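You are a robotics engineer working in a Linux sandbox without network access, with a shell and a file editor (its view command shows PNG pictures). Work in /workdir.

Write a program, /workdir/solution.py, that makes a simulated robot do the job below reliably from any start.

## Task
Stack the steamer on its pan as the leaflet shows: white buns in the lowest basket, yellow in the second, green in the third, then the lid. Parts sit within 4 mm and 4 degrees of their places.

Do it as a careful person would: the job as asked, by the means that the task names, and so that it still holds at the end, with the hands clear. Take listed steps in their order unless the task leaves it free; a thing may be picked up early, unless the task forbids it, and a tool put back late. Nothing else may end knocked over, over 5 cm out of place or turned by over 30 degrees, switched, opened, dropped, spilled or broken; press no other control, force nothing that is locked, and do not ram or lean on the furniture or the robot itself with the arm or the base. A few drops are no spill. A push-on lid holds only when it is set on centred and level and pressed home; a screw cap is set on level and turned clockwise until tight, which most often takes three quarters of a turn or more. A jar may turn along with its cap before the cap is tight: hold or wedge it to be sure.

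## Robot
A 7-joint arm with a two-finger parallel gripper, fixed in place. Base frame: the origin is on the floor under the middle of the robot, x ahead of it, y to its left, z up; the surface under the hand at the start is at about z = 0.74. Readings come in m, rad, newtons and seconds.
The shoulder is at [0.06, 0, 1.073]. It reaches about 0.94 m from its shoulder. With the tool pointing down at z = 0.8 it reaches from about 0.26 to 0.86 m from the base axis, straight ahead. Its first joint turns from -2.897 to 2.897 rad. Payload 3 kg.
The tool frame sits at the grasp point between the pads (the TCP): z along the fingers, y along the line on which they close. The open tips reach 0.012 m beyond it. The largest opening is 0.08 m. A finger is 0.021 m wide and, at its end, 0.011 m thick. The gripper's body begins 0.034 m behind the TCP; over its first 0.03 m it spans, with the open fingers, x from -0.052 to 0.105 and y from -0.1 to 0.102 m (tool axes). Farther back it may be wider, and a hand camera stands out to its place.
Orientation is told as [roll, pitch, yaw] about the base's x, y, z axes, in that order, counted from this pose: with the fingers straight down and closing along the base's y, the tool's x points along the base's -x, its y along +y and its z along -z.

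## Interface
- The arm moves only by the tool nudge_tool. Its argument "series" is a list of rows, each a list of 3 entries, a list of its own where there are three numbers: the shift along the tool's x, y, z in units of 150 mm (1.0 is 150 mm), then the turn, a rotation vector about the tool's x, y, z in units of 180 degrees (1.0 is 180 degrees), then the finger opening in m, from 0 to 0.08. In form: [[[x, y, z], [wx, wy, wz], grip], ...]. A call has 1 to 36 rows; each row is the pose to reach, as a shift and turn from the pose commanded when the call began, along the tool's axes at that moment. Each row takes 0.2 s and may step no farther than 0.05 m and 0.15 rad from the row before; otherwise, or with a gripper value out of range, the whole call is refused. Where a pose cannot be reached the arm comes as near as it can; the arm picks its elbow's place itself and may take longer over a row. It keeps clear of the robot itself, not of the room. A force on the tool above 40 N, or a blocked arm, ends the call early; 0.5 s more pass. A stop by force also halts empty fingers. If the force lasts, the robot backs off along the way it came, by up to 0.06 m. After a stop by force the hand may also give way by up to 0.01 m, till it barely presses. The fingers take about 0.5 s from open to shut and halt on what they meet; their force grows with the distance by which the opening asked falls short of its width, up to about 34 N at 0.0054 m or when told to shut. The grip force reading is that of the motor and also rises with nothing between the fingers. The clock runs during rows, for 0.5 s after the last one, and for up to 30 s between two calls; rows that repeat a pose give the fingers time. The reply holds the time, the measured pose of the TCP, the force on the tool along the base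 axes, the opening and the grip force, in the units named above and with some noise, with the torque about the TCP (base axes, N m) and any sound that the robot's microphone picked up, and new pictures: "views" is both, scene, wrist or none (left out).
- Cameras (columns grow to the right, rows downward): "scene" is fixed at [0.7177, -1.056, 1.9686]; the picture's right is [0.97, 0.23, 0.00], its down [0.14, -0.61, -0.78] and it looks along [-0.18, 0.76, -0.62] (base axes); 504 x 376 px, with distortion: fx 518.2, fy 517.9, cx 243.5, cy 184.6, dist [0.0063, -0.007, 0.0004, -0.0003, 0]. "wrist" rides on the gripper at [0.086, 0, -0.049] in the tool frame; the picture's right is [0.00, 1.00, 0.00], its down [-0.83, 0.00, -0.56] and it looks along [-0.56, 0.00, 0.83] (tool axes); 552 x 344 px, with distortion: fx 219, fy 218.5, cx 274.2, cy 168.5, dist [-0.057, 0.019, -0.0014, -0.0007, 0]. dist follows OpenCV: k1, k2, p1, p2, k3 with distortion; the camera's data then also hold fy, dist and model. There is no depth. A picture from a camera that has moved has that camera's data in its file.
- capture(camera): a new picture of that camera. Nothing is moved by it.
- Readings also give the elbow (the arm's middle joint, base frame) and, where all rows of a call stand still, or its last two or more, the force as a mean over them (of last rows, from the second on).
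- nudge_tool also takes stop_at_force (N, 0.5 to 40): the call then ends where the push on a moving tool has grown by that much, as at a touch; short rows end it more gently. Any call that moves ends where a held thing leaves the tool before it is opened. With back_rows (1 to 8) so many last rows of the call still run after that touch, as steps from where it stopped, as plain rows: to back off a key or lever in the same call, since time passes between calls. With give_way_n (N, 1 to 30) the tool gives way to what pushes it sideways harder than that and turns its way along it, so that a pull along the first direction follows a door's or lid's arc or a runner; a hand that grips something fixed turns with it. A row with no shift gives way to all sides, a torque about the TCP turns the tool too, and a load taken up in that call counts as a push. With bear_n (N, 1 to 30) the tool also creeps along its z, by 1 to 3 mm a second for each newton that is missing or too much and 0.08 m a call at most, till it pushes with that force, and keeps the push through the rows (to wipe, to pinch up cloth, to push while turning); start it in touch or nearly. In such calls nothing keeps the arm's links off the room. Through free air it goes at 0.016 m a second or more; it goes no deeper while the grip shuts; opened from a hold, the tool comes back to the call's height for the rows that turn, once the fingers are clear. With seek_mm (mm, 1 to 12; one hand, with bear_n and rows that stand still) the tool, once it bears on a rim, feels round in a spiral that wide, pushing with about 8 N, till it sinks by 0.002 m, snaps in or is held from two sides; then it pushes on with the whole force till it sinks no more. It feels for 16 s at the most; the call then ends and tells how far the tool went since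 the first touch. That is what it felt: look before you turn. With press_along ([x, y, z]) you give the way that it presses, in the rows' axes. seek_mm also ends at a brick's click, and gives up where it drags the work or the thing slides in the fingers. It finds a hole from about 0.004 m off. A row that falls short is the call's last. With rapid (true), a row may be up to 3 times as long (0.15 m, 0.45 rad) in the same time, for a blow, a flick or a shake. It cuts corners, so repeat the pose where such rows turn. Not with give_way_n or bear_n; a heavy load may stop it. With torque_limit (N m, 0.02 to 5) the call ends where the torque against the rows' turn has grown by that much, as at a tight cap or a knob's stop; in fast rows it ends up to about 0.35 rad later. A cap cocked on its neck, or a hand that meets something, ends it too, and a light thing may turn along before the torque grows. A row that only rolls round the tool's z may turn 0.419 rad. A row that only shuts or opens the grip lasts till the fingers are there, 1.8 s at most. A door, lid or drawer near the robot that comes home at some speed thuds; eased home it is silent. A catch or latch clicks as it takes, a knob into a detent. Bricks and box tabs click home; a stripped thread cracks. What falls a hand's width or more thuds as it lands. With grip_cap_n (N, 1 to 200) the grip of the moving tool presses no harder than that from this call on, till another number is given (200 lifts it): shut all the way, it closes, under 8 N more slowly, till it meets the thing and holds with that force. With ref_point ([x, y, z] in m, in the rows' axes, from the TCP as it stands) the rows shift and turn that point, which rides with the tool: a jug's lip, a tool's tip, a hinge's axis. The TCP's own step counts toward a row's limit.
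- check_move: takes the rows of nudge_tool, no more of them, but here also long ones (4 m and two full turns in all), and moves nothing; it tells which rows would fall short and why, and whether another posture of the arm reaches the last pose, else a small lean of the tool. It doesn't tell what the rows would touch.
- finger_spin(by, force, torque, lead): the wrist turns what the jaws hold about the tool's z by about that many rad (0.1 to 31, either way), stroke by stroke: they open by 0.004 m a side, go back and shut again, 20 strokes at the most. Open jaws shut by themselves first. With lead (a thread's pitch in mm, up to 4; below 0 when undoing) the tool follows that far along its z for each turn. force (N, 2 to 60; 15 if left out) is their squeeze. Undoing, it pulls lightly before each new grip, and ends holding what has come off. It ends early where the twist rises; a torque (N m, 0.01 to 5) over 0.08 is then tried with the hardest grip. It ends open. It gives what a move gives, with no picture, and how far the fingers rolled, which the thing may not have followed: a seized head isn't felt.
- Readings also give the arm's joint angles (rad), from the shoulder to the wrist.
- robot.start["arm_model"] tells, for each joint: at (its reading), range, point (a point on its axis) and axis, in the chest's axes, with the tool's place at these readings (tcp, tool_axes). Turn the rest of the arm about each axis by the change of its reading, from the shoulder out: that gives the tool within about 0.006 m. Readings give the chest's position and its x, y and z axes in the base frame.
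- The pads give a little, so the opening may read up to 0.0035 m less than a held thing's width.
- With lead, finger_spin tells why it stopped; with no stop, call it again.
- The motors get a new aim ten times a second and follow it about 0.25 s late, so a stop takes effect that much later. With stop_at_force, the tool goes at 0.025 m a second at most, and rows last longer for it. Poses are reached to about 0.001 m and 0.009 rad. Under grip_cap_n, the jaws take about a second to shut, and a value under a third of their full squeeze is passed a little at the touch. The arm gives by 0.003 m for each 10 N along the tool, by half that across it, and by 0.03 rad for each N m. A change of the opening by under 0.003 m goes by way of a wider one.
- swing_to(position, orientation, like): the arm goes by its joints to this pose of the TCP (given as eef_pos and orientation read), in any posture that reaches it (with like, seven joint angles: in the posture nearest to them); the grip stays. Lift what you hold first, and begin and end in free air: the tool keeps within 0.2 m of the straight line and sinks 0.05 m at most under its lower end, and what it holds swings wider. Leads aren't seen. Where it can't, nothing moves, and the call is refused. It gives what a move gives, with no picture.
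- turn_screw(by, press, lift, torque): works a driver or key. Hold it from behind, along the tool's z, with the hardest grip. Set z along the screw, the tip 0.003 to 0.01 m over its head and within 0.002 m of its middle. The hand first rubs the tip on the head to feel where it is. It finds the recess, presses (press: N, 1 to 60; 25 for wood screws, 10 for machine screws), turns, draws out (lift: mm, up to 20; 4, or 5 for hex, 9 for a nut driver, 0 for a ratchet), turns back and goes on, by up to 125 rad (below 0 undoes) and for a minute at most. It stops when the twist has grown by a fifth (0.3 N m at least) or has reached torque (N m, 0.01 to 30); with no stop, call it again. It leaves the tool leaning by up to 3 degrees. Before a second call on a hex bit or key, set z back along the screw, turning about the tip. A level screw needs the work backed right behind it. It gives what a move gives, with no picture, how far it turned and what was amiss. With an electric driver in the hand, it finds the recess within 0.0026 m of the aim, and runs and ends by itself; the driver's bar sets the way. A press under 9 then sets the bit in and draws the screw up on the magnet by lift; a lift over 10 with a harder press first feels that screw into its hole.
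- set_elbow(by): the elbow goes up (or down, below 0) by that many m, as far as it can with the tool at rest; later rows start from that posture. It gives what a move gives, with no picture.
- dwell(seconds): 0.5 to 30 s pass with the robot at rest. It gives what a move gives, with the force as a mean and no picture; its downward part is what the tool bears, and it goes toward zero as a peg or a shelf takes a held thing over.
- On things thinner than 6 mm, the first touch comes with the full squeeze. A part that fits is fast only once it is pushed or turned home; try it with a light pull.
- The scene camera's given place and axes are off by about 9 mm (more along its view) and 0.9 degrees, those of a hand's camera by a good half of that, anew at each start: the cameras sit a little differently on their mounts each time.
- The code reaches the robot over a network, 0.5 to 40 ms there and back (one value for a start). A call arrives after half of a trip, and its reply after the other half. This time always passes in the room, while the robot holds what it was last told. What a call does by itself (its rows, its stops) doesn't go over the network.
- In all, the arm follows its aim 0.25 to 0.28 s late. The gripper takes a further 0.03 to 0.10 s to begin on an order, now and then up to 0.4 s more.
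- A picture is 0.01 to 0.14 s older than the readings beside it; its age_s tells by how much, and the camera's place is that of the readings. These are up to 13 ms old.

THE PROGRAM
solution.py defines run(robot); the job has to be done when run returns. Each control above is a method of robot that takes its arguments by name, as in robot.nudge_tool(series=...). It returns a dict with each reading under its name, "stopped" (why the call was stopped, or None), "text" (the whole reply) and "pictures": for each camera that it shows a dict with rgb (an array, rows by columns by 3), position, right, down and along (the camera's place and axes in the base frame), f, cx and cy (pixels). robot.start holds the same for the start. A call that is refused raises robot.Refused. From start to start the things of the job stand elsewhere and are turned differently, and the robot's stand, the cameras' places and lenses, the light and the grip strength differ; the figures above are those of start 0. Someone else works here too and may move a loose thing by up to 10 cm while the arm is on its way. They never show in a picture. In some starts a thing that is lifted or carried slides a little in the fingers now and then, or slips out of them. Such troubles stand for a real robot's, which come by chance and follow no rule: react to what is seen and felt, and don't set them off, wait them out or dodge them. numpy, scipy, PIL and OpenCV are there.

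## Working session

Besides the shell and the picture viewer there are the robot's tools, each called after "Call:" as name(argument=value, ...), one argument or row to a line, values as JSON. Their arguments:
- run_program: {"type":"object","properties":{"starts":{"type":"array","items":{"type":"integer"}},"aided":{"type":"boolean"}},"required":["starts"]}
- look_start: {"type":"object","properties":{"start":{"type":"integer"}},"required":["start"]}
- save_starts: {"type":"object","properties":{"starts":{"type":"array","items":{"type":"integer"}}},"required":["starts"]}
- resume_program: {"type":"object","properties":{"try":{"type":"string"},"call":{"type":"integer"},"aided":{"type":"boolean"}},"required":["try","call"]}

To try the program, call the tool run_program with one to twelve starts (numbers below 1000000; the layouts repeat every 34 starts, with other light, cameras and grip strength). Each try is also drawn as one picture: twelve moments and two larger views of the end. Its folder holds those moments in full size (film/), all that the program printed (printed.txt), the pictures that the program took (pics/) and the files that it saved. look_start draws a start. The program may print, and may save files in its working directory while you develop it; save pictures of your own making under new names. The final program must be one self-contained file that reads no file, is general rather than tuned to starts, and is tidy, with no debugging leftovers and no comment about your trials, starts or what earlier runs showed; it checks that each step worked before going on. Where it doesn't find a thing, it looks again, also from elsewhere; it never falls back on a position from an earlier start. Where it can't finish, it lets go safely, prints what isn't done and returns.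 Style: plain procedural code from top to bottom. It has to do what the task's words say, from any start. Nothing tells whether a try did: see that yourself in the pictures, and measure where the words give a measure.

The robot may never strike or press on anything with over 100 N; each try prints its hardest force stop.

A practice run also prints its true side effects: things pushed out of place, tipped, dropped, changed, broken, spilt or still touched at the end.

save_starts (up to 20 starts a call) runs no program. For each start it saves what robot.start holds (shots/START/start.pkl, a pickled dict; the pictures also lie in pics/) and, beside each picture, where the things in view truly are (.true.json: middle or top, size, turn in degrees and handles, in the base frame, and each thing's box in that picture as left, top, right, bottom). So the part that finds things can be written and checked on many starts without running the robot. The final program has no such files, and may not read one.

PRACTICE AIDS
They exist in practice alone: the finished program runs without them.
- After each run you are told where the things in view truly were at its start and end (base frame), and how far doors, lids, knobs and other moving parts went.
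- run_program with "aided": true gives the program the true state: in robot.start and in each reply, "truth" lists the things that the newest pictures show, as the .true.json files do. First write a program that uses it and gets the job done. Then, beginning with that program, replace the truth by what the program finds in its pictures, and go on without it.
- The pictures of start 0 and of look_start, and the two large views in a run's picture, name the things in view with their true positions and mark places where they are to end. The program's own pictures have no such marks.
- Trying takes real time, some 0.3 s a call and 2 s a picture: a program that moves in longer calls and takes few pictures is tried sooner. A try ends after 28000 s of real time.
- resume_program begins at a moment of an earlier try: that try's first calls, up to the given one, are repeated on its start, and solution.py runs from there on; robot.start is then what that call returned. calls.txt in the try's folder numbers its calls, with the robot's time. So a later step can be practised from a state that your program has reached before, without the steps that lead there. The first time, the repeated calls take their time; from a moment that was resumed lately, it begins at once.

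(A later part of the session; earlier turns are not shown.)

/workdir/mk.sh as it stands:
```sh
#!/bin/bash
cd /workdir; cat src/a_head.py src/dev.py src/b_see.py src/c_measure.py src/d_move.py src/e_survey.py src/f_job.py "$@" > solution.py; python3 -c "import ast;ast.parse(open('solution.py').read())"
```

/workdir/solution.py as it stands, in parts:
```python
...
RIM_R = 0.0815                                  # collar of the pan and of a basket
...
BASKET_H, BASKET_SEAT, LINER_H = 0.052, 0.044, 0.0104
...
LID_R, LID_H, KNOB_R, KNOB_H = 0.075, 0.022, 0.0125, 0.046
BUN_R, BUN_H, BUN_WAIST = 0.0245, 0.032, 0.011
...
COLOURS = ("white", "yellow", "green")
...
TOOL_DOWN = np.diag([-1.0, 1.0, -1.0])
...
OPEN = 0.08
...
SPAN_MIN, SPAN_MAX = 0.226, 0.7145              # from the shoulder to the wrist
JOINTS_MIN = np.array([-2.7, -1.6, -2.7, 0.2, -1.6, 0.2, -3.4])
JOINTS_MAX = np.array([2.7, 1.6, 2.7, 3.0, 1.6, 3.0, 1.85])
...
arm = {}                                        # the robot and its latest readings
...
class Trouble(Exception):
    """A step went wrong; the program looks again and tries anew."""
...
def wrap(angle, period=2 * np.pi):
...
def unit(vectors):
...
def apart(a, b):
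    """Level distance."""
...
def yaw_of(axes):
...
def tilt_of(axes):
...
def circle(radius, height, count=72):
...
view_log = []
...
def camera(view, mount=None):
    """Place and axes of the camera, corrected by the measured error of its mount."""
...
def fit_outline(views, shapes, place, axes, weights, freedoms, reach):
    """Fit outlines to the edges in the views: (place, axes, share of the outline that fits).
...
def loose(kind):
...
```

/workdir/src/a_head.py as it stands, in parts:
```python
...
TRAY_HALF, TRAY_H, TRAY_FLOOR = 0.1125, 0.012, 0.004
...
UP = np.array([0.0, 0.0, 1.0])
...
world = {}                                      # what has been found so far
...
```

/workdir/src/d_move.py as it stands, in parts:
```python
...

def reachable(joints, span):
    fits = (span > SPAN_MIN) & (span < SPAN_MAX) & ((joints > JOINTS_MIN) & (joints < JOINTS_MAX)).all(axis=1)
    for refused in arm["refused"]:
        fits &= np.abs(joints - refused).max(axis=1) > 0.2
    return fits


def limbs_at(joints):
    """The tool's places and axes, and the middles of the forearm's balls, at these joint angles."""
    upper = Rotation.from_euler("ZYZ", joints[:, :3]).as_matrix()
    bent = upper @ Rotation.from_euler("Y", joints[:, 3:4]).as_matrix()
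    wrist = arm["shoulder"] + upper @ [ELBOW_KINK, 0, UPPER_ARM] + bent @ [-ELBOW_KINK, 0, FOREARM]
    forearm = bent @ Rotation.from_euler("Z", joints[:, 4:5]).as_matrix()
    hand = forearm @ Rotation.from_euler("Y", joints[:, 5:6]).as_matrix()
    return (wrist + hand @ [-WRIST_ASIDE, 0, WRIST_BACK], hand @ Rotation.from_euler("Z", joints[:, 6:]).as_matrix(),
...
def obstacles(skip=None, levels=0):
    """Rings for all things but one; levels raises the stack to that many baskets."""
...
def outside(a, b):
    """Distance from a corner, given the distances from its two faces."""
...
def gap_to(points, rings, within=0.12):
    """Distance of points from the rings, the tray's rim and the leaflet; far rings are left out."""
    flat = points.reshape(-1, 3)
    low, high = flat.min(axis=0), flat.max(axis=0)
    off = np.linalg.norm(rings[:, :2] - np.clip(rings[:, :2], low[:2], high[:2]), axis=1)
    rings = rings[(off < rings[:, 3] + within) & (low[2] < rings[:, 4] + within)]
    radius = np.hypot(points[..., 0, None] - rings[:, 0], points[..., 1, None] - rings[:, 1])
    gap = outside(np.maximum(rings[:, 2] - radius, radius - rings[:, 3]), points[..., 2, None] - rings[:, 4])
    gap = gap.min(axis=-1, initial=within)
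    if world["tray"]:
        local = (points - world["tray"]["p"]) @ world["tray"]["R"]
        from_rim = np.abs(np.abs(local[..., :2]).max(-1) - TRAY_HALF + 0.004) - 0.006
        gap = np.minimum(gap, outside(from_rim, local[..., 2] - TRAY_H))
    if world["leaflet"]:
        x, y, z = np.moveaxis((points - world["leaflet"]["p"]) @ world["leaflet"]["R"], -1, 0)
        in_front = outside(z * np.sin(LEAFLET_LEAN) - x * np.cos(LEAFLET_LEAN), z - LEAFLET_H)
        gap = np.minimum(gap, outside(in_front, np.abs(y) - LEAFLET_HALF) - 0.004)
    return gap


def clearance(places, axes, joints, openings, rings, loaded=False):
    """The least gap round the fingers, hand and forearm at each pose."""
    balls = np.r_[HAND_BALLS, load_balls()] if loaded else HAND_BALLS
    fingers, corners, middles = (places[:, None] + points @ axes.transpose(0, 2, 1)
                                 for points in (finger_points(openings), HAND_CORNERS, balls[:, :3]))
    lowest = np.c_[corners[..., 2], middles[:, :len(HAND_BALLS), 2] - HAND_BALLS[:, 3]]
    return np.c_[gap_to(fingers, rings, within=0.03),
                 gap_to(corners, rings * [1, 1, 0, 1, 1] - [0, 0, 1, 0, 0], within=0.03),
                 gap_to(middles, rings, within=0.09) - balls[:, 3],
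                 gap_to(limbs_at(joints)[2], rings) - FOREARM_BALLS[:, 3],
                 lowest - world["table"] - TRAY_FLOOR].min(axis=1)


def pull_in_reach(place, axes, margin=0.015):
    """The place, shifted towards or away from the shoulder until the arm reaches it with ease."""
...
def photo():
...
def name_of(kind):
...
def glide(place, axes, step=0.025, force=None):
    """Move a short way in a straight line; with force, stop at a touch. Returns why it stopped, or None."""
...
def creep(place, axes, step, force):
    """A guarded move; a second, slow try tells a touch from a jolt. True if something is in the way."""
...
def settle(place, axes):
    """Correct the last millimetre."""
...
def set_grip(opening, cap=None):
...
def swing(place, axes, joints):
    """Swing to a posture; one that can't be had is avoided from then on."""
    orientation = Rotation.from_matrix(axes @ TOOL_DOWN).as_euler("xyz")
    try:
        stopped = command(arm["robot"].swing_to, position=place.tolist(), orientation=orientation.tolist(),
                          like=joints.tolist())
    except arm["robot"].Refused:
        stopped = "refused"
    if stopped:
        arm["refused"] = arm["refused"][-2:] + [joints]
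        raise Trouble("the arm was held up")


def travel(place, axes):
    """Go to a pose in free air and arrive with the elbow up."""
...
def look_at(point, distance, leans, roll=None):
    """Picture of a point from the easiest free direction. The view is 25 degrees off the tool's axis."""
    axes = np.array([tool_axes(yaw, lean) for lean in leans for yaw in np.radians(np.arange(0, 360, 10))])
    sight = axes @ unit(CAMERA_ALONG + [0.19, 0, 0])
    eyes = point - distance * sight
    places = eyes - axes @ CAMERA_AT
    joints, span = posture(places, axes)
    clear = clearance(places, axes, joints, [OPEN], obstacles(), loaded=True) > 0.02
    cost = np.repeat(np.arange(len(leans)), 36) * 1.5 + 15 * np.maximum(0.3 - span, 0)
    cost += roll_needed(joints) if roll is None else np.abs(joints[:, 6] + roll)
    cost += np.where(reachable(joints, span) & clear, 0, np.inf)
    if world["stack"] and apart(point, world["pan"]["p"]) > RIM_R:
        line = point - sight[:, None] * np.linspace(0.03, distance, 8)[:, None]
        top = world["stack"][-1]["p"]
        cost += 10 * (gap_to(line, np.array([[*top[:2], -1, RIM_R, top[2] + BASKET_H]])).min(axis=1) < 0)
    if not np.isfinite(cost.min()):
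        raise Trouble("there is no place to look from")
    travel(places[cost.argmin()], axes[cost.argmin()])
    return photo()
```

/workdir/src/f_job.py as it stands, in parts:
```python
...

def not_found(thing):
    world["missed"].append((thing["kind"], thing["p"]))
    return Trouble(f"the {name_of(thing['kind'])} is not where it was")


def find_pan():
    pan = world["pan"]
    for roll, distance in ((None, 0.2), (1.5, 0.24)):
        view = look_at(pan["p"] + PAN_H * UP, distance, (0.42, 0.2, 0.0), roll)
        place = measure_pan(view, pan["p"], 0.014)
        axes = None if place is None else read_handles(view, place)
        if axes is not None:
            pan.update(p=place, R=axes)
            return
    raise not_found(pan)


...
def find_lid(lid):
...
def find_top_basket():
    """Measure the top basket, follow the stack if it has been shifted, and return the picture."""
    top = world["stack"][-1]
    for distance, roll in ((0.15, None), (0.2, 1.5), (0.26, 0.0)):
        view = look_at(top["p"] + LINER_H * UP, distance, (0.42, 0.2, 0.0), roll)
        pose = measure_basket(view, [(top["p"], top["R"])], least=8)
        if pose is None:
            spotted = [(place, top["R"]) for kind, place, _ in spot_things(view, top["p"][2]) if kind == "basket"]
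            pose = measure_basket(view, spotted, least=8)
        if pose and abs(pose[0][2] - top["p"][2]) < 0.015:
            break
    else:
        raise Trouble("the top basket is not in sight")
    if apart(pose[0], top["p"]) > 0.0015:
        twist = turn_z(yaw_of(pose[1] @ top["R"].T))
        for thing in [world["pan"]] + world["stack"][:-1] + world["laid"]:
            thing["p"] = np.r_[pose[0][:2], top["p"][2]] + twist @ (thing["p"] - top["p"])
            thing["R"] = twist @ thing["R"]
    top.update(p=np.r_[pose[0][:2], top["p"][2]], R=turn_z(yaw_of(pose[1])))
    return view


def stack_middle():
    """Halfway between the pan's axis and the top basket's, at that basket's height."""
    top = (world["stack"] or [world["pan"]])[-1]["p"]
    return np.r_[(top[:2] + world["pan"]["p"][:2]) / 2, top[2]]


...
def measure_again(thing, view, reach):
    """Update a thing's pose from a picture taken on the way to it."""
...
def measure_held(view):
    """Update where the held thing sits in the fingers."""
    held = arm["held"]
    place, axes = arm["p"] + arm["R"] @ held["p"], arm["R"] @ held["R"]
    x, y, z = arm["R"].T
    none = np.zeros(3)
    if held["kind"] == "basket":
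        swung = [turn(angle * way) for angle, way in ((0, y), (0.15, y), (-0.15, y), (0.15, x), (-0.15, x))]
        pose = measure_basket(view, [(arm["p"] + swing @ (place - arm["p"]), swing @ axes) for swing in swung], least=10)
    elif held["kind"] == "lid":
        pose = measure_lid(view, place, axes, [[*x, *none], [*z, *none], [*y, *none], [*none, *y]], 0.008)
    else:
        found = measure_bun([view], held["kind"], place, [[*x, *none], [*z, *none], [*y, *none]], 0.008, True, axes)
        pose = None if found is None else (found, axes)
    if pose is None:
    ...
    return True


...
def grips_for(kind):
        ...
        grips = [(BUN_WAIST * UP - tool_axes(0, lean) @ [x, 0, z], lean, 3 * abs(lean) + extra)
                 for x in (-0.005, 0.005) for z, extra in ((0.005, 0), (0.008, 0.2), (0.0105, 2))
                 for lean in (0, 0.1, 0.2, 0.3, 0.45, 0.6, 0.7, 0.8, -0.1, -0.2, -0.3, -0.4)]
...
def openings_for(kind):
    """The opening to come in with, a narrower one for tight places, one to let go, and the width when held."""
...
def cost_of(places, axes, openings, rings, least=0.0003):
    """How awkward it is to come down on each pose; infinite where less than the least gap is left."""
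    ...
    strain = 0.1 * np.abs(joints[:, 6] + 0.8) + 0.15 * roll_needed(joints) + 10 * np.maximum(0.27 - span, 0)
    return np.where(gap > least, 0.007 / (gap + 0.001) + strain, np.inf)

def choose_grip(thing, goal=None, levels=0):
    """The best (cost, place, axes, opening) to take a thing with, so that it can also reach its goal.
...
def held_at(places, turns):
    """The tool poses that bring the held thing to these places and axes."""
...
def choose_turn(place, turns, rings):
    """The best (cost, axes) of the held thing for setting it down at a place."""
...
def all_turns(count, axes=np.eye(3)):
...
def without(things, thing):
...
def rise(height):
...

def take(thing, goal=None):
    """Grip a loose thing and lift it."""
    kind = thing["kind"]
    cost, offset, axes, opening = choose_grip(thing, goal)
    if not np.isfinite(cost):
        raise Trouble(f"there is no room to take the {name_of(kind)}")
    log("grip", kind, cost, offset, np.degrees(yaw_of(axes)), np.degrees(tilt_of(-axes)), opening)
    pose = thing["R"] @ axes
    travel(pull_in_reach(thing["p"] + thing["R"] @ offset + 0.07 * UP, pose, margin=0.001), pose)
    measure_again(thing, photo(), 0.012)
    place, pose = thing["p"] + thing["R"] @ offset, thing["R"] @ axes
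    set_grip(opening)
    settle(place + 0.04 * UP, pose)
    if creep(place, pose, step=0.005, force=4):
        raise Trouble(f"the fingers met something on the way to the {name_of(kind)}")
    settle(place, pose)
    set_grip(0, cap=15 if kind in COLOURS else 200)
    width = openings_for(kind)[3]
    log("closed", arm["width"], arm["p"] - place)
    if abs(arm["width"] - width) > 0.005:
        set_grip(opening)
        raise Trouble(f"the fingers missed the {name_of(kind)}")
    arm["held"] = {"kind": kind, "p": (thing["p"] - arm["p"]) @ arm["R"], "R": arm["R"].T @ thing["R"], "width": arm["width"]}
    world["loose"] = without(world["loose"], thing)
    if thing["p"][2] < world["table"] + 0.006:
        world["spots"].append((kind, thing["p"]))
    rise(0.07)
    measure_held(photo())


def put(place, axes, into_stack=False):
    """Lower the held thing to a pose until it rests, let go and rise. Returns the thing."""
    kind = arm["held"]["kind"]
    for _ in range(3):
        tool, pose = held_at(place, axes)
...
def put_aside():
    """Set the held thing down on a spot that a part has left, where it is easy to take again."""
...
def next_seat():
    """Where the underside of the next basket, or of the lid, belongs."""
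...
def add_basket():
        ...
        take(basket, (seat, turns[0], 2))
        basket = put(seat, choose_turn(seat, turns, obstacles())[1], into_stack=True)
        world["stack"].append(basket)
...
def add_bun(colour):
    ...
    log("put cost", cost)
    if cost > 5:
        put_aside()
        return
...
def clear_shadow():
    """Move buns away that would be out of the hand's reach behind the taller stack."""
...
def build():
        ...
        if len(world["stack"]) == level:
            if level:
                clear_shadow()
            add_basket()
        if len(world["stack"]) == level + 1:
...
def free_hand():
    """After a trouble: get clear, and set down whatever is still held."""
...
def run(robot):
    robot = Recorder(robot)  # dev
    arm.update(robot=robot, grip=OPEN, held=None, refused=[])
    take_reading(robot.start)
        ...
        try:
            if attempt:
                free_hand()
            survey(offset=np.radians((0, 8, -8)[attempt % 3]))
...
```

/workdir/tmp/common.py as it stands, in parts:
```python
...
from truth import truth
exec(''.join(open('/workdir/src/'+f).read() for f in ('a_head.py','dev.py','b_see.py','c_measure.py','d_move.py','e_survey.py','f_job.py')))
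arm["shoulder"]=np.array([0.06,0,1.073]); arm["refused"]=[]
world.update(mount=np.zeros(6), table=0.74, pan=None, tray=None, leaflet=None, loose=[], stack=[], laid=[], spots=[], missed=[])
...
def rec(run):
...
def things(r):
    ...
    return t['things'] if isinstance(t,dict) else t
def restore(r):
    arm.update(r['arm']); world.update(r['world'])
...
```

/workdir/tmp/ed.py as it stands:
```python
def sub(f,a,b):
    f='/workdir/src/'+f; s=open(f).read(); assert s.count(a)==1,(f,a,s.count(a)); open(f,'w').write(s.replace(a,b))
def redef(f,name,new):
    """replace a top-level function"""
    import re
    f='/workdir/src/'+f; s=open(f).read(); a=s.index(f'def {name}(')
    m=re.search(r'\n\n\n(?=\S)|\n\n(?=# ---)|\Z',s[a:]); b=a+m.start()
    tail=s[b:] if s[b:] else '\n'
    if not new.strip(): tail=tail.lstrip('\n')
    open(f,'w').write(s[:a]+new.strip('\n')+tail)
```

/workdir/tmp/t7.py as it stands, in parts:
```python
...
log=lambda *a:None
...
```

```bash
cd /workdir && python3 - <<'E'
import sys; sys.path.insert(0,'tmp')
from ed import *
sub('f_job.py','((0.005, 0), (0.008, 0.2), (0.0105, 2))','((0.005, 0), (0.008, 0.2), (0.0105, 1), (0.014, 3.5))')
sub('d_move.py','lowest - world["table"] - TRAY_FLOOR]','lowest - world["table"]]')
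sub('d_move.py','''        from_rim = np.abs(np.abs(local[..., :2]).max(-1) - TRAY_HALF + 0.004) - 0.006
        gap = np.minimum(gap, outside(from_rim, local[..., 2] - TRAY_H))
''','''        beyond = np.abs(local[..., :2]).max(-1) - TRAY_HALF
        gap = np.minimum(gap, outside(np.abs(beyond + 0.004) - 0.006, local[..., 2] - TRAY_H))
        gap = np.minimum(gap, outside(beyond, local[..., 2] - TRAY_FLOOR))
''')
sub('d_move.py','''Distance of points from the rings, the tray's rim and the leaflet''','''Distance of points from the rings, the tray and the leaflet''')
E
(python3 tmp/t16.py $(seq 0 16) > tmp/o1 & python3 tmp/t16.py $(seq 17 33) > tmp/o2; wait); cat tmp/o1 tmp/o2 | grep ";" | sed 's/reach [0-9]\{3,4\},[0-9]*//g; s/minspan 0.[0-6]..//g'
```

```text
0 yellow r=0.580 c=3.0 L11  gap 0.0079 ;
1 white r=0.861 c=2.7 L23 reach 85,84 gap 0.0208 ;
4 white r=0.559 c=3.9 L0  gap 0.0064 ; white r=0.770 c=3.9 L0  gap 0.0050 ; green r=0.883 c=inf L0 reach 11,10 gap -0.0014 minspan 0.703;
5 white r=0.727 c=3.0 L11  gap 0.0066 ;
6 white r=0.532 c=3.6 L6  gap 0.0073 ; white r=0.727 c=3.0 L11  gap 0.0066 ;
9 green r=0.869 c=3.6 L34 reach 46,46 gap 0.0134 ;
10 white r=0.585 c=3.1 L11  gap 0.0066 ; yellow r=0.449 c=2.8 L0  gap 0.0075 ;
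11 yellow r=0.880 c=7.6 L34 reach 15,14 gap 0.0034 minspan 0.700;
12 yellow r=0.527 c=4.2 L0  gap 0.0050 ; green r=0.744 c=3.4 L11  gap 0.0068 ;
14 green r=0.763 c=3.9 L0  gap 0.0050 ;
15 green r=0.610 c=3.9 L0  gap 0.0065 ;
16 white r=0.440 c=3.6 L17  gap 0.0083 ; white r=0.583 c=3.9 L0  gap 0.0064 ;
17 white r=0.781 c=3.9 L0  gap 0.0066 ;
18 yellow r=0.875 c=3.8 L34 reach 27,27 gap 0.0197 ;
20 white r=0.868 c=3.7 L26 reach 49,49 gap 0.0206 ;
21 white r=0.410 c=3.6 L17  gap 0.0075 ; yellow r=0.636 c=3.1 L11  gap 0.0083 ;
25 white r=0.544 c=3.9 L0  gap 0.0066 ;
26 white r=0.534 c=3.9 L0  gap 0.0050 ;
27 yellow r=0.859 c=2.6 L26 reach 92,91 gap 0.0246 ; green r=0.471 c=2.7 L11  gap 0.0077 ;
30 yellow r=0.694 c=3.1 L11  gap 0.0073 ; green r=0.627 c=2.5 L0  gap 0.0098 ;
31 white r=0.858 c=2.6 L26 reach 95,94 gap 0.0205 ; yellow r=0.885 c=7.0 L40 reach 7,7 gap 0.0071 minspan 0.704;
32 white r=0.545 c=3.9 L0  gap 0.0064 ; white r=0.864 c=2.9 L34 reach 68,68 gap 0.0274 ;
33 white r=0.540 c=3.4 L6  gap 0.0073 ;
```

```bash
cd /workdir && grep -B3 -A1 "slipped" runs/01[1-6]*/log.txt | cut -c1-260
```

```text
runs/014_start0/log.txt-[565] stopped row 11: the held thing left the tool; t 17 [0.2627 0.574  0.9586] [1.0, -1.0, -0.6] {}
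runs/014_start0/log.txt-[565] TROUBLE the arm was held up
runs/014_start0/log.txt-[565] aside 1.6541 [0.2607 0.6081 0.7408]
runs/014_start0/log.txt:[574] TROUBLE the yellow bun slipped out
runs/014_start0/log.txt-[581] inspect yellow 0.0008 [0.69]
--
runs/014_start31/log.txt-[108] seen white [ 0.6771 -0.0182  0.7445] moved [ 0.0003 -0.0006  0.    ] [0.75]
runs/014_start31/log.txt-[118] closed 0.0469 [ 0.0004 -0.0006  0.0002]
runs/014_start31/log.txt-[120] stopped row 7: the held thing left the tool; th 7 [ 0.6808 -0.0174  0.8368] [-0.9, -0.3, 0.3] {}
runs/014_start31/log.txt:[120] TROUBLE the white bun slipped out
runs/014_start31/log.txt-[151] pan [0.5514 0.0848 0.7405] ('tray', (array([ 0.7864, -0.0077]), 46, 0.96)) ('leaflet', (array([0.8014, 0.3048]), 44, 0.93))
--
runs/014_start31/log.txt-[412] seen yellow [ 0.9367 -0.1167  0.7405] moved [ 0.0011 -0.007   0.    ] [0.79]
runs/014_start31/log.txt-[420] closed 0.0451 [-0.0004 -0.0004 -0.0004]
runs/014_start31/log.txt-[422] stopped row 7: the held thing left the tool; th 7 [ 0.9318 -0.1168  0.8304] [-0.1, 0.4, 1.0] {}
runs/014_start31/log.txt:[422] TROUBLE the yellow bun slipped out
runs/014_start31/log.txt-[430] elbow 0.0534 0.0549
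```

```bash
cd /workdir && cat > tmp/t17.py <<'E'
exec(open('tmp/common.py').read())
# truth of the held thing in the tool frame
for run in sys.argv[1:]:
    out=[]
    for r in rec(run):
        if r['name']!='capture' or r['cam']!='wrist' or not r['arm']['held']: continue
        a=r['arm']; h=a['held']; k=h['kind']; H={'basket':.026,'lid':.023}.get(k,.016)
        pred=a['p']+a['R']@(h['p']+h['R']@(H*UP))
        c=[t for t in things(r) if k in t['name'] and np.linalg.norm(np.array(t['centre'])-pred)<.03]
        if c: out.append(f"{r['n']}{k[0]}{r['by'][1][0]}{np.round((np.array(c[0]['centre'])-a['p'])@a['R']*1000).astype(int)}")
    print(run,*out)
E
python3 tmp/t17.py 016_start0 016_start1 016_start4 016_start9 016_start31; python3 - <<'E'
exec(open('tmp/common.py').read())
r=[r for r in rec('016_start0') if r['n']==124][0]; print([t for t in things(r) if 'white' in t['name']])
E
```

```text
016_start0 48bt[ -1 -74  13] 51bp[ -1 -75  13] 71wt[-3  0  7] 74wp[-2  0  9] 99wt[2 0 3] 102wp[2 0 3] 124wt[0 0 3] 127wp[0 0 3]
016_start1 43bt[-3 74 14] 46bp[-3 74 14] 68wt[-2  0  1] 72wp[-3  0  1] 74wl[-2  0  1] 78wp[-2  0  1] 116wt[-1  0  1] 120wp[-1  0  1] 140wt[1 0 4] 143wp[1 1 3] 165wt[1 0 4] 167wp[1 1 3] 169wl[1 0 4] 171wp[1 0 3] 177wc[-2  2 12] 180wc[0 0 4]
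016_start4 41bt[-2 74 15] 44bp[-1 74 14] 71wt[-2  0  8] 75wp[-2  0  8] 99wt[2 0 3] 102wp[1 0 3] 121wt[2 0 6] 123wp[2 0 6] 142gt[-4  0  2] 146gp[-4  0  3]
016_start9 44bt[-1 73 13] 47bp[-1 74 13] 76wt[-2  0  6] 80wp[-1  1  6] 106wt[1 0 6] 110wp[0 0 6] 112wl[0 0 6] 114wp[0 0 5] 139wt[2 1 2] 142wp[2 0 1]
016_start31 41bt[-1 74 14] 44bp[-1 74 14] 65wt[-1  0  6] 69wp[-1  0  6] 71wl[-1  0  6] 73wp[-2  0  6] 95wt[-2  0  4] 97wp[-2  0  4] 117wt[2 0 1] 120wp[1 0 2] 123wc[-1  1 11] 142wt[1 0 3] 145wp[1 0 3] 147wl[0 0 3] 149wp[1 0 3] 152wc[-3 -1 11] 155wc[1 0 3] 159wp[1 0 3] 161wl[1 0 3] 163wp[1 0 3] 166wc[-2  0 11] 169wc[1 1 3] 173wp[2 0 3] 175wl[1 0 3] 177wp[0 0 4] 181wc[ 1 -1  4] 188wp[1 0 3] 223wt[2 0 1] 226wp[2 0 0]
[{'name': 'white bun', 'centre': [0.296, 0.375, 0.828], 'size': [0.049, 0.049, 0.032], 'yaw': -96.0, 'tilt': 0, 'foot_top_z': [0.812, 0.844]}, {'name': 'white bun', 'centre': [0.236, 0.355, 0.828], 'size': [0.049, 0.049, 0.032], 'yaw': -30.0, 'tilt': 0, 'foot_top_z': [0.812, 0.844]}, {'name': 'white bun', 'centre': [0.718, 0.269, 0.827], 'size': [0.049, 0.049, 0.032], 'yaw': 92.0, 'tilt': 0, 'foot_top_z': [0.811, 0.843]}]
```

```bash
cd /workdir && python3 - <<'E'
import sys; sys.path.insert(0,'tmp')
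from ed import *
redef('d_move.py','reachable','''
def reachable(joints, span):
    return (span > SPAN_MIN) & (span < SPAN_MAX) & ((joints > JOINTS_MIN) & (joints < JOINTS_MAX)).all(axis=1)


def avoid(joints):
    """Remember a posture that ended badly."""
    arm["failed"] = arm["failed"][-7:] + [joints]


def ill_luck(joints):
    """A cost for postures like those that ended badly."""
    return sum(2.5 * np.maximum(1 - np.abs(joints - failed).max(axis=1) / 0.5, 0) for failed in arm["failed"])
''')
sub('d_move.py','''    """Swing to a posture; one that can't be had is avoided from then on."""\n''','')
sub('d_move.py','''        arm["refused"] = arm["refused"][-2:] + [joints]\n''','''        avoid(joints)\n''')
sub('d_move.py','15 * np.maximum(0.3 - span, 0)\n','15 * np.maximum(0.3 - span, 0) + ill_luck(joints)\n')
sub('f_job.py','refused=[]','failed=[]')
sub('f_job.py','0.007 / (gap + 0.001) + strain,','0.007 / (gap + 0.001) + strain + ill_luck(joints),')
sub('f_job.py','''    if apart(pose[0], top["p"]) > 0.0015:''','''    if apart(pose[0], top["p"]) > 0.0028:''')
sub('f_job.py','''        found = measure_bun([view], held["kind"], place, [[*x, *none], [*z, *none], [*y, *none]], 0.008, True, axes)''',
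'''        across = unit(np.cross(y, place + BUN_WAIST * axes[:, 2] - camera(view)[0]))
        found = measure_bun([view], held["kind"], place, [[*across, *none], [*y, *none]], 0.006, True, axes)''')
redef('f_job.py','take','''
def take(thing, goal=None):
    """Grip a loose thing and lift it."""
    kind = thing["kind"]
    for _ in range(2):
        cost, offset, axes, opening = choose_grip(thing, goal)
        if not np.isfinite(cost):
            raise not_found(thing, "has no room round it for the fingers")
        log("grip", kind, cost, offset, np.degrees(yaw_of(axes)), np.degrees(tilt_of(-axes)), opening)
        pose, before = thing["R"] @ axes, thing["p"]
        travel(pull_in_reach(before + thing["R"] @ offset + 0.07 * UP, pose, margin=0.001), pose)
        measure_again(thing, photo(), 0.012)
        if apart(before, thing["p"]) < 0.002:
            break
    place, pose = thing["p"] + thing["R"] @ offset, thing["R"] @ axes
    set_grip(opening)
    settle(place + 0.04 * UP, pose)
    if creep(place, pose, step=0.005, force=4):
        avoid(arm["joints"])
        raise Trouble(f"the fingers met something on the way to the {name_of(kind)}")
    settle(place, pose)
    set_grip(0, cap=15 if kind in COLOURS else 200)
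    log("closed", arm["width"], arm["p"] - place)
    if abs(arm["width"] - openings_for(kind)[3]) > 0.005:
        avoid(arm["joints"])
        set_grip(opening)
        raise Trouble(f"the fingers missed the {name_of(kind)}")
    arm["held"] = {"kind": kind, "p": (thing["p"] - arm["p"]) @ arm["R"], "R": arm["R"].T @ thing["R"], "width": arm["width"]}
    world["loose"] = without(world["loose"], thing)
    if thing["p"][2] < world["table"] + 0.006:
        world["spots"].append((kind, thing["p"]))
    rise(0.07)
    measure_held(photo())
''')
redef('f_job.py','not_found','''
def not_found(thing, why="is not where it was"):
    world["missed"].append((thing["kind"], thing["p"]))
    return Trouble(f"the {name_of(thing['kind'])} {why}")
''')
redef('f_job.py','put','''
def put(place, axes):
    """Lower the held thing to a pose until it rests, let go and rise. Returns the thing."""
    kind = arm["held"]["kind"]
    slack = 0.008 if kind in COLOURS else 0.004
    for _ in range(2):
        tool, pose = held_at(place, axes)
        travel(pull_in_reach(tool + 0.065 * UP, pose, margin=0.001), pose)
        view = photo()
        if kind in COLOURS and apart(place, world["pan"]["p"]) < RIM_R:
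            check_rim(view)
        measure_held(view)
        tool, pose = held_at(place, axes)
        for height, step in ((0.013, 0.005), (0.003, 0.002)):
            if creep(tool + height * UP, pose, step, force=3):
                break
            settle(tool + height * UP, pose)
        else:
            if not glide(tool - 0.007 * UP, pose, step=0.001, force=2):
                raise Trouble(f"there is nothing under the {name_of(kind)}")
        log("touch", arm["p"] - tool)
        if arm["p"][2] < tool[2] + slack:
            set_grip(openings_for(kind)[2])
            arm["held"] = None
            rise(0.065)
            set_grip(OPEN)
            return {"kind": kind, "p": place, "R": axes}
        avoid(arm["joints"])
        rise(0.05)
    raise Trouble(f"the {name_of(kind)} does not go down")
''')
sub('f_job.py','''def stack_middle():''','''def check_rim(view):
    """Make sure that the top basket is still where it was."""
    top = world["stack"][-1]["p"]
    place, _, share = fit_outline([view], [circle(RIM_R, BASKET_H - 0.002, 144)], top, np.eye(3),
                                  [("yellow", 1.0, True)], np.eye(6)[:2], 0.008)
    log("rim", place - top, share)
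    if share < 0.2 or apart(place, top) > 0.006:
        log("RIM TROUBLE")


def stack_middle():''')
s=open('src/f_job.py').read().replace(', into_stack=True','')
s=s.replace('''    if cost > 5:
        put_aside()''','''    if not np.isfinite(cost):
        put_aside()''')
open('src/f_job.py','w').write(s)
redef('f_job.py','add_lid','''
def knob_height(lid):
    """How far the lid's knob stands above where it should, felt with the shut fingers."""
    knob = lid["p"] + (KNOB_H + 0.012) * UP
    axes = all_turns(36, TOOL_DOWN)
    pose = axes[cost_of(np.tile(knob + 0.01 * UP, (36, 1)), axes, [0], obstacles()).argmin()]
    travel(knob + 0.03 * UP, pose)
    set_grip(0.006)
    settle(knob + 0.014 * UP, pose)
    glide(knob - 0.006 * UP, pose, step=0.001, force=2)
    height = arm["p"][2] - knob[2]
    rise(0.04)
    set_grip(OPEN)
    return height


def add_lid():
    lid = loose("lid")[0]
    find_lid(lid)
    seat, turns = next_seat(), all_turns(4, world["pan"]["R"])
    for _ in range(4):
        take(lid, (seat, turns[0], 4))
        lid = put(seat, choose_turn(seat, turns, obstacles())[1])
        world["loose"].append(lid)
        find_lid(lid)
        twist, height = abs(wrap(yaw_of(lid["R"] @ turns[0].T), np.pi / 2)), knob_height(lid)
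        log("placed lid", lid["p"] - seat, np.degrees(twist), height)
        if apart(lid["p"], seat) < 0.003 and twist < np.radians(2.5) and abs(height) < 0.0025:
            world["loose"] = without(world["loose"], lid)
            world["laid"].append(lid)
            return
        lid["p"] = lid["p"] + max(height, 0) * UP
    raise Trouble("the lid does not sit right")
''')
sub('f_job.py','''            if attempt:
                free_hand()''','''            if attempt:
                free_hand()''')
E
sed -i 's/arm\["refused"\]=\[\]/arm["failed"]=[]/' tmp/common.py
sed -i 's/def restore(r):/def restore(r):\n    arm["failed"]=[]/' tmp/common.py
cat > tmp/aid.py <<'E'


_measure_bun = measure_bun
def measure_bun(views, colour, place, freedoms, reach, on_paper=False, axes=np.eye(3)):
    things = arm["truth"]["things"] if isinstance(arm["truth"], dict) else arm["truth"]
    true = [np.array(t["centre"]) - BUN_H / 2 * UP for t in things if t["name"] == colour + " bun"]
    true = [p for p in true if np.linalg.norm(p - place) < max(1.4 * reach, 0.02)]
    view_log.append(1)
    if not true:
        return None
    p = min(true, key=lambda p: np.linalg.norm(p - place))
    if not arm["held"]:
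        p[2] = place[2]
    return p
_inspect = inspect_buns
def inspect_buns():
    _inspect()
    if len([b for b in world["laid"] if b["kind"] == COLOURS[len(world["stack"]) - 1]]) == 3:
        look_at(world["stack"][-1]["p"] + LINER_H * UP, 0.13, (0.55, 0.42, 0.2), 1.5)
E
cat > tmp/lint.py <<'E'
import ast,builtins,sys,symtable
src=open(sys.argv[1] if len(sys.argv)>1 else '/workdir/solution.py').read(); top=symtable.symtable(src,'s','exec')
names={s.get_name() for s in top.get_symbols() if s.is_assigned() or s.is_imported() or s.is_namespace()}|set(dir(builtins)); used=set()
def walk(t):
    for s in t.get_symbols():
        if s.is_referenced() and (s.is_global() or t is top):
            used.add(s.get_name())
            if s.get_name() not in names: print('undefined',s.get_name(),'in',t.get_name())
        if t is not top and t.get_type()=='function' and s.is_local() and not s.is_referenced() and not s.get_name().startswith(('_','.')) and not any(c.lookup(s.get_name()).is_free() for c in t.get_children() if s.get_name() in c.get_identifiers()): print('unused local',s.get_name(),'in',t.get_name())
    for c in t.get_children(): walk(c)
walk(top); print('unused',sorted(names-used-set(dir(builtins))))
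E
./mk.sh tmp/aid.py && python3 tmp/lint.py && python3 tmp/t7.py 4 31 | cut -c1-300
```

```text
unused local opening in make_view
unused local side in make_view
unused local pixels in flatten
unused local soft in spot_things
unused local views in match_outline
unused local p in errors
unused local R in errors
unused local view in read_handles
unused local points in read_handles
unused local across in read_handles
unused local turns in read_handles
unused local profile in finger_points
unused local skip in obstacles
unused local height in plan_path
unused local middle in sweep
unused local place in guesses_round
unused local axes in guesses_round
unused local turns in grips_for
unused local thing in without
unused local others in add_bun
unused local views in measure_bun
unused local colour in measure_bun
unused local freedoms in measure_bun
unused local reach in measure_bun
unused local on_paper in measure_bun
unused local axes in measure_bun
unused ['_measure_bun', 'copy', 'run', 'time']
4 | B1.2/0.6 6.0/1.8h 3.7/1.9h 5.9/2.1h SHg2.2/0.6 | B1.1/0.5 4.3/2.0L6n 3.6/1.6L6h 4.6/1.5L11h SHginf/4.8 | B1.0/0.5 10.2/infL26 3.7/1.9h inf/inf | L1.5/0.5 22s
31 | B1.3/0.6 4.2/1.3L6h 3.3/2.0L11 10.7/infL26 SHyinf/7.0 SHg2.3/0.7 | B1.1/0.5 3.9/1.3L6h 3.8/2.0L11 14.6/infL34h | B1.1/0.6 10.3/infL26 3.7/2.0L11 3.6/2.1L11 | L1.5/0.5L7 16s
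```

```bash
cd /workdir && python3 - <<'E'
import sys; sys.path.insert(0,'tmp')
from ed import *
sub('f_job.py','''        find_pan()
    basket = min''','''        find_pan()
    clear_shadow()
    basket = min''')
sub('f_job.py','''            if level:
                clear_shadow()
''','')
E
sed -i 's/^        if t is not top and t.get_type.*$//' tmp/lint.py; ./mk.sh tmp/aid.py && python3 tmp/lint.py
```

```text
unused ['_measure_bun', 'copy', 'run', 'time']
```

Call:
run_program(
  starts=[0,31,38,36,46,55],
  aided=true,
)

```text
start 0: the program ran to its end; ended at 463 s after 280 calls; force stops 0; side effects: none; picture: runs/021_start0/film.png
truly, at the start (base frame, m): steamer pan middle [0.269, 0.346, 0.775], turned -43.0 degrees; steamer basket middle [0.116, 0.466, 0.766], turned -42.0 degrees; white bun middle [0.324, 0.183, 0.756], turned -174.0 degrees; white bun middle [0.506, 0.272, 0.76], turned 5.0 degrees; white bun middle [0.719, 0.27, 0.756], turned 92.0 degrees; steamer basket middle [0.036, 0.808, 0.766], turned 87.0 degrees; yellow bun middle [0.456, 0.223, 0.76], turned -28.0 degrees; yellow bun middle [0.595, 0.245, 0.76], turned 63.0 degrees; yellow bun middle [0.506, 0.371, 0.76], turned 72.0 degrees; steamer basket middle [0.235, 0.651, 0.766], turned 57.0 degrees; green bun middle [0.541, 0.075, 0.756], turned -87.0 degrees; green bun middle [0.574, 0.435, 0.756], turned 57.0 degrees; green bun middle [0.656, 0.359, 0.756], turned -66.0 degrees; woven lid middle [0.447, 0.506, 0.763], turned -44.0 degrees; bun tray middle [0.506, 0.272, 0.746], turned -45.0 degrees; leaflet middle [0.627, 0.602, 0.873], turned -45.0 degrees
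truly, at the end (base frame, m): steamer pan middle [0.269, 0.346, 0.775], turned -43.0 degrees; steamer basket middle [0.268, 0.348, 0.828], turned -44.0 degrees; white bun middle [0.294, 0.374, 0.828], turned 136.0 degrees; white bun middle [0.232, 0.356, 0.828], turned 105.0 degrees; white bun middle [0.279, 0.313, 0.828], turned 62.0 degrees; steamer basket middle [0.036, 0.808, 0.766], turned 87.0 degrees; yellow bun middle [0.456, 0.223, 0.76], turned -28.0 degrees; yellow bun middle [0.595, 0.245, 0.76], turned 63.0 degrees; yellow bun middle [0.506, 0.371, 0.76], turned 72.0 degrees; steamer basket middle [0.235, 0.651, 0.766], turned 57.0 degrees; green bun middle [0.541, 0.075, 0.756], turned -87.0 degrees; green bun middle [0.574, 0.435, 0.756], turned 57.0 degrees; green bun middle [0.656, 0.359, 0.756], turned -66.0 degrees; woven lid middle [0.447, 0.506, 0.763], turned -44.0 degrees; bun tray middle [0.506, 0.272, 0.746], turned -45.0 degrees
truly, parts that move: light switch rocker turns from -7 (shut) to 7 (open) degrees: -7 at the start, -7 to -7 on the way, -7 at the end
Trying again: the basket slipped out.
Trying again: the hand was stopped.
Trying again: the fingers met something on the way to the basket.
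Trying again: there is no place to look from.
Trying again: there is no place to look from.
Trying again: there is no place to look from.
Not done

start 31: the program ran to its end; ended at 313 s after 191 calls; force stops 0; side effects: none; picture: runs/021_start31/film.png
truly, at the start (base frame, m): steamer pan middle [0.552, 0.085, 0.775], turned -45.0 degrees; steamer basket middle [0.396, 0.199, 0.766], turned -49.0 degrees; white bun middle [0.676, -0.018, 0.76], turned 158.0 degrees; white bun middle [0.803, 0.016, 0.76], turned 16.0 degrees; white bun middle [0.911, 0.111, 0.756], turned 61.0 degrees; steamer basket middle [0.305, 0.466, 0.766], turned 151.0 degrees; yellow bun middle [0.705, -0.166, 0.756], turned 101.0 degrees; yellow bun middle [0.937, -0.116, 0.756], turned -63.0 degrees; yellow bun middle [0.893, 0.001, 0.76], turned -42.0 degrees; steamer basket middle [0.56, 0.365, 0.766], turned 37.0 degrees; green bun middle [0.809, -0.239, 0.756], turned 79.0 degrees; green bun middle [0.601, -0.079, 0.756], turned 10.0 degrees; green bun middle [0.826, 0.177, 0.756], turned -173.0 degrees; woven lid middle [0.706, 0.237, 0.763], turned -45.0 degrees
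truly, at the end (base frame, m): steamer pan middle [0.552, 0.085, 0.775], turned -45.0 degrees; steamer basket middle [0.552, 0.083, 0.828], turned -45.0 degrees; white bun middle [0.579, 0.109, 0.828], turned 88.0 degrees; white bun middle [0.517, 0.094, 0.828], turned -44.0 degrees; white bun middle [0.56, 0.048, 0.828], turned 171.0 degrees; steamer basket middle [0.305, 0.466, 0.766], turned 151.0 degrees; yellow bun middle [0.705, -0.166, 0.756], turned 101.0 degrees; yellow bun middle [0.993, -0.036, 0.756], turned -63.0 degrees; yellow bun middle [0.893, 0.001, 0.76], turned -42.0 degrees; steamer basket middle [0.56, 0.365, 0.766], turned 37.0 degrees; green bun middle [0.809, -0.239, 0.756], turned 79.0 degrees; green bun middle [0.601, -0.079, 0.756], turned 10.0 degrees; green bun middle [0.826, 0.177, 0.756], turned -173.0 degrees; woven lid middle [0.706, 0.237, 0.763], turned -45.0 degrees; bun tray middle [0.788, -0.011, 0.746], turned -45.0 degrees; leaflet middle [0.869, 0.364, 0.873], turned -47.0 degrees
Trying again: the yellow bun is not where it was.
Trying again: there is no place to look from.
Trying again: there is no place to look from.
Trying again: there is no place to look from.
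Trying again: there is no place to look from.
Trying again: there is no place to look from.
Not done

start 38: the program ran to its end; ended at 418 s after 231 calls; force stops 0; side effects: none; picture: runs/021_start38/film.png
truly, at the start (base frame, m): steamer pan middle [0.29, 0.383, 0.775], turned -2.0 degrees; steamer basket middle [0.06, 0.396, 0.766], turned 10.0 degrees; white bun middle [0.44, 0.41, 0.76], turned 0.0 degrees; white bun middle [0.51, 0.48, 0.76], turned 50.0 degrees; white bun middle [0.585, 0.563, 0.76], turned 151.0 degrees; steamer basket middle [-0.171, 0.54, 0.766], turned -131.0 degrees; yellow bun middle [0.566, 0.396, 0.76], turned 59.0 degrees; yellow bun middle [0.648, 0.479, 0.756], turned 120.0 degrees; yellow bun middle [0.545, 0.665, 0.756], turned 76.0 degrees; steamer basket middle [0.064, 0.608, 0.766], turned 177.0 degrees; green bun middle [0.466, 0.308, 0.756], turned -54.0 degrees; green bun middle [0.625, 0.679, 0.756], turned -110.0 degrees; green bun middle [0.492, 0.554, 0.76], turned 1.0 degrees; woven lid middle [0.269, 0.604, 0.763], turned -7.0 degrees
truly, at the end (base frame, m): steamer pan middle [0.29, 0.383, 0.775], turned -2.0 degrees; steamer basket middle [0.289, 0.383, 0.828], turned -2.0 degrees; white bun middle [0.29, 0.42, 0.828], turned -140.0 degrees; white bun middle [0.257, 0.366, 0.828], turned -11.0 degrees; white bun middle [0.322, 0.365, 0.828], turned 102.0 degrees; steamer basket middle [-0.171, 0.54, 0.766], turned -131.0 degrees; yellow bun middle [0.566, 0.396, 0.76], turned 59.0 degrees; yellow bun middle [0.648, 0.479, 0.756], turned 120.0 degrees; yellow bun middle [0.545, 0.665, 0.756], turned 76.0 degrees; steamer basket middle [0.064, 0.608, 0.766], turned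 177.0 degrees; green bun middle [0.466, 0.308, 0.756], turned -54.0 degrees; green bun middle [0.625, 0.679, 0.756], turned -110.0 degrees; green bun middle [0.492, 0.554, 0.76], turned 1.0 degrees; woven lid middle [0.269, 0.604, 0.763], turned -7.0 degrees; bun tray middle [0.51, 0.48, 0.746], turned 0.0 degrees
Trying again: the green bun has no room round it for the fingers.
Trying again: the green bun has no room round it for the fingers.
Trying again: the green bun has no room round it for the fingers.
Trying again: the green bun has no room round it for the fingers.
Trying again: there is no place to look from.
Trying again: there is no place to look from.
Not done

start 36: the program ran to its end; ended at 237 s after 150 calls; force stops 0; side effects: none; picture: runs/021_start36/film.png
truly, at the start (base frame, m): steamer pan middle [0.293, 0.384, 0.775], turned -1.0 degrees; steamer basket middle [0.081, 0.374, 0.766], turned -11.0 degrees; white bun middle [0.429, 0.329, 0.756], turned 117.0 degrees; white bun middle [0.53, 0.331, 0.756], turned 174.0 degrees; white bun middle [0.585, 0.57, 0.76], turned 100.0 degrees; steamer basket middle [-0.213, 0.43, 0.766], turned -86.0 degrees; yellow bun middle [0.6, 0.418, 0.76], turned 50.0 degrees; yellow bun middle [0.685, 0.537, 0.756], turned -59.0 degrees; yellow bun middle [0.489, 0.573, 0.76], turned 148.0 degrees; steamer basket middle [0.082, 0.585, 0.766], turned 83.0 degrees; green bun middle [0.625, 0.318, 0.756], turned 178.0 degrees; green bun middle [0.504, 0.432, 0.76], turned -92.0 degrees; green bun middle [0.451, 0.668, 0.756], turned 51.0 degrees; woven lid middle [0.301, 0.601, 0.763], turned -8.0 degrees; bun tray middle [0.515, 0.5, 0.746], turned 0.0 degrees
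truly, at the end (base frame, m): steamer pan middle [0.293, 0.384, 0.775], turned -1.0 degrees; steamer basket middle [0.293, 0.383, 0.828], turned -2.0 degrees; white bun middle [0.294, 0.42, 0.828], turned 68.0 degrees; white bun middle [0.26, 0.367, 0.828], turned 123.0 degrees; white bun middle [0.324, 0.364, 0.828], turned 47.0 degrees; steamer basket middle [-0.213, 0.43, 0.766], turned -86.0 degrees; yellow bun middle [0.6, 0.418, 0.76], turned 50.0 degrees; yellow bun middle [0.685, 0.537, 0.756], turned -59.0 degrees; yellow bun middle [0.489, 0.573, 0.76], turned 148.0 degrees; steamer basket middle [0.082, 0.585, 0.766], turned 83.0 degrees; green bun middle [0.625, 0.318, 0.756], turned 178.0 degrees; green bun middle [0.504, 0.432, 0.76], turned -92.0 degrees; green bun middle [0.451, 0.668, 0.756], turned 51.0 degrees; woven lid middle [0.301, 0.601, 0.763], turned -8.0 degrees; bun tray middle [0.515, 0.5, 0.746], turned 0.0 degrees
Trying again: there is no place to look from.
Trying again: there is no place to look from.
Trying again: there is no place to look from.
Trying again: there is no place to look from.
Trying again: there is no place to look from.
Trying again: there is no place to look from.
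Not done

start 46: the program ran to its end; ended at 238 s after 142 calls; force stops 0; side effects: none; picture: runs/021_start46/film.png
truly, at the start (base frame, m): steamer pan middle [0.233, 0.386, 0.775], turned 3.0 degrees; steamer basket middle [0.046, 0.39, 0.766], turned -2.0 degrees; white bun middle [0.407, 0.321, 0.756], turned 114.0 degrees; white bun middle [0.415, 0.512, 0.76], turned -102.0 degrees; white bun middle [0.356, 0.66, 0.756], turned 166.0 degrees; steamer basket middle [-0.204, 0.459, 0.766], turned -141.0 degrees; yellow bun middle [0.38, 0.419, 0.76], turned -164.0 degrees; yellow bun middle [0.632, 0.327, 0.756], turned 158.0 degrees; yellow bun middle [0.418, 0.583, 0.76], turned 74.0 degrees; steamer basket middle [0.024, 0.584, 0.766], turned 84.0 degrees; green bun middle [0.493, 0.299, 0.756], turned 37.0 degrees; green bun middle [0.53, 0.577, 0.76], turned -104.0 degrees; green bun middle [0.478, 0.67, 0.756], turned 151.0 degrees; woven lid middle [0.227, 0.609, 0.763], turned -6.0 degrees
truly, at the end (base frame, m): steamer pan middle [0.233, 0.386, 0.775], turned 3.0 degrees; steamer basket middle [0.233, 0.386, 0.828], turned 4.0 degrees; white bun middle [0.23, 0.422, 0.828], turned 25.0 degrees; white bun middle [0.202, 0.366, 0.828], turned -162.0 degrees; white bun middle [0.265, 0.369, 0.828], turned -128.0 degrees; steamer basket middle [-0.204, 0.459, 0.766], turned -141.0 degrees; yellow bun middle [0.38, 0.419, 0.76], turned -164.0 degrees; yellow bun middle [0.632, 0.327, 0.756], turned 158.0 degrees; yellow bun middle [0.418, 0.583, 0.76], turned 74.0 degrees; steamer basket middle [0.024, 0.584, 0.766], turned 84.0 degrees; green bun middle [0.493, 0.299, 0.756], turned 37.0 degrees; green bun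 middle [0.53, 0.577, 0.76], turned -104.0 degrees; green bun middle [0.478, 0.67, 0.756], turned 151.0 degrees; woven lid middle [0.227, 0.609, 0.763], turned -6.0 degrees; bun tray middle [0.465, 0.5, 0.746], turned 0.0 degrees; leaflet middle [0.276, 0.819, 0.873], turned 0.0 degrees
Trying again: there is no place to look from.
Trying again: there is no place to look from.
Trying again: there is no place to look from.
Trying again: there is no place to look from.
Trying again: there is no place to look from.
Trying again: there is no place to look from.
Not done

start 55: the program ran to its end; ended at 338 s after 223 calls; force stops 0; side effects: none; picture: runs/021_start55/film.png
truly, at the start (base frame, m): steamer pan middle [0.339, 0.368, 0.775], turned -45.0 degrees; steamer basket middle [0.168, 0.487, 0.766], turned -50.0 degrees; white bun middle [0.389, 0.244, 0.756], turned -138.0 degrees; white bun middle [0.631, 0.243, 0.76], turned -33.0 degrees; white bun middle [0.735, 0.362, 0.756], turned -57.0 degrees; steamer basket middle [0.12, 0.768, 0.766], turned 22.0 degrees; yellow bun middle [0.526, 0.225, 0.76], turned -27.0 degrees; yellow bun middle [0.421, 0.147, 0.756], turned 163.0 degrees; yellow bun middle [0.574, 0.374, 0.76], turned 73.0 degrees; steamer basket middle [0.335, 0.647, 0.766], turned 26.0 degrees; green bun middle [0.653, 0.121, 0.756], turned -144.0 degrees; green bun middle [0.533, 0.078, 0.756], turned 13.0 degrees; green bun middle [0.773, 0.23, 0.756], turned -118.0 degrees; woven lid middle [0.515, 0.512, 0.763], turned -45.0 degrees
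truly, at the end (base frame, m): steamer pan middle [0.339, 0.368, 0.775], turned -45.0 degrees; steamer basket middle [0.342, 0.367, 0.828], turned -44.0 degrees; white bun middle [0.367, 0.394, 0.828], turned -66.0 degrees; white bun middle [0.305, 0.377, 0.828], turned -18.0 degrees; white bun middle [0.349, 0.332, 0.828], turned -26.0 degrees; steamer basket middle [0.12, 0.768, 0.766], turned 22.0 degrees; yellow bun middle [0.526, 0.225, 0.76], turned -27.0 degrees; yellow bun middle [0.421, 0.147, 0.756], turned 163.0 degrees; yellow bun middle [0.574, 0.374, 0.76], turned 73.0 degrees; steamer basket middle [0.335, 0.647, 0.766], turned 26.0 degrees; green bun middle [0.653, 0.121, 0.756], turned -144.0 degrees; green bun middle [0.533, 0.078, 0.756], turned 13.0 degrees; green bun middle [0.773, 0.23, 0.756], turned -118.0 degrees; woven lid middle [0.515, 0.512, 0.763], turned -45.0 degrees; bun tray middle [0.575, 0.275, 0.746], turned -44.0 degrees; leaflet middle [0.705, 0.607, 0.873], turned -44.0 degrees
Trying again: there is no place to look from.
Trying again: there is no place to look from.
Trying again: there is no place to look from.
Trying again: there is no place to look from.
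Trying again: there is no place to look from.
Trying again: there is no place to look from.
Not done
```

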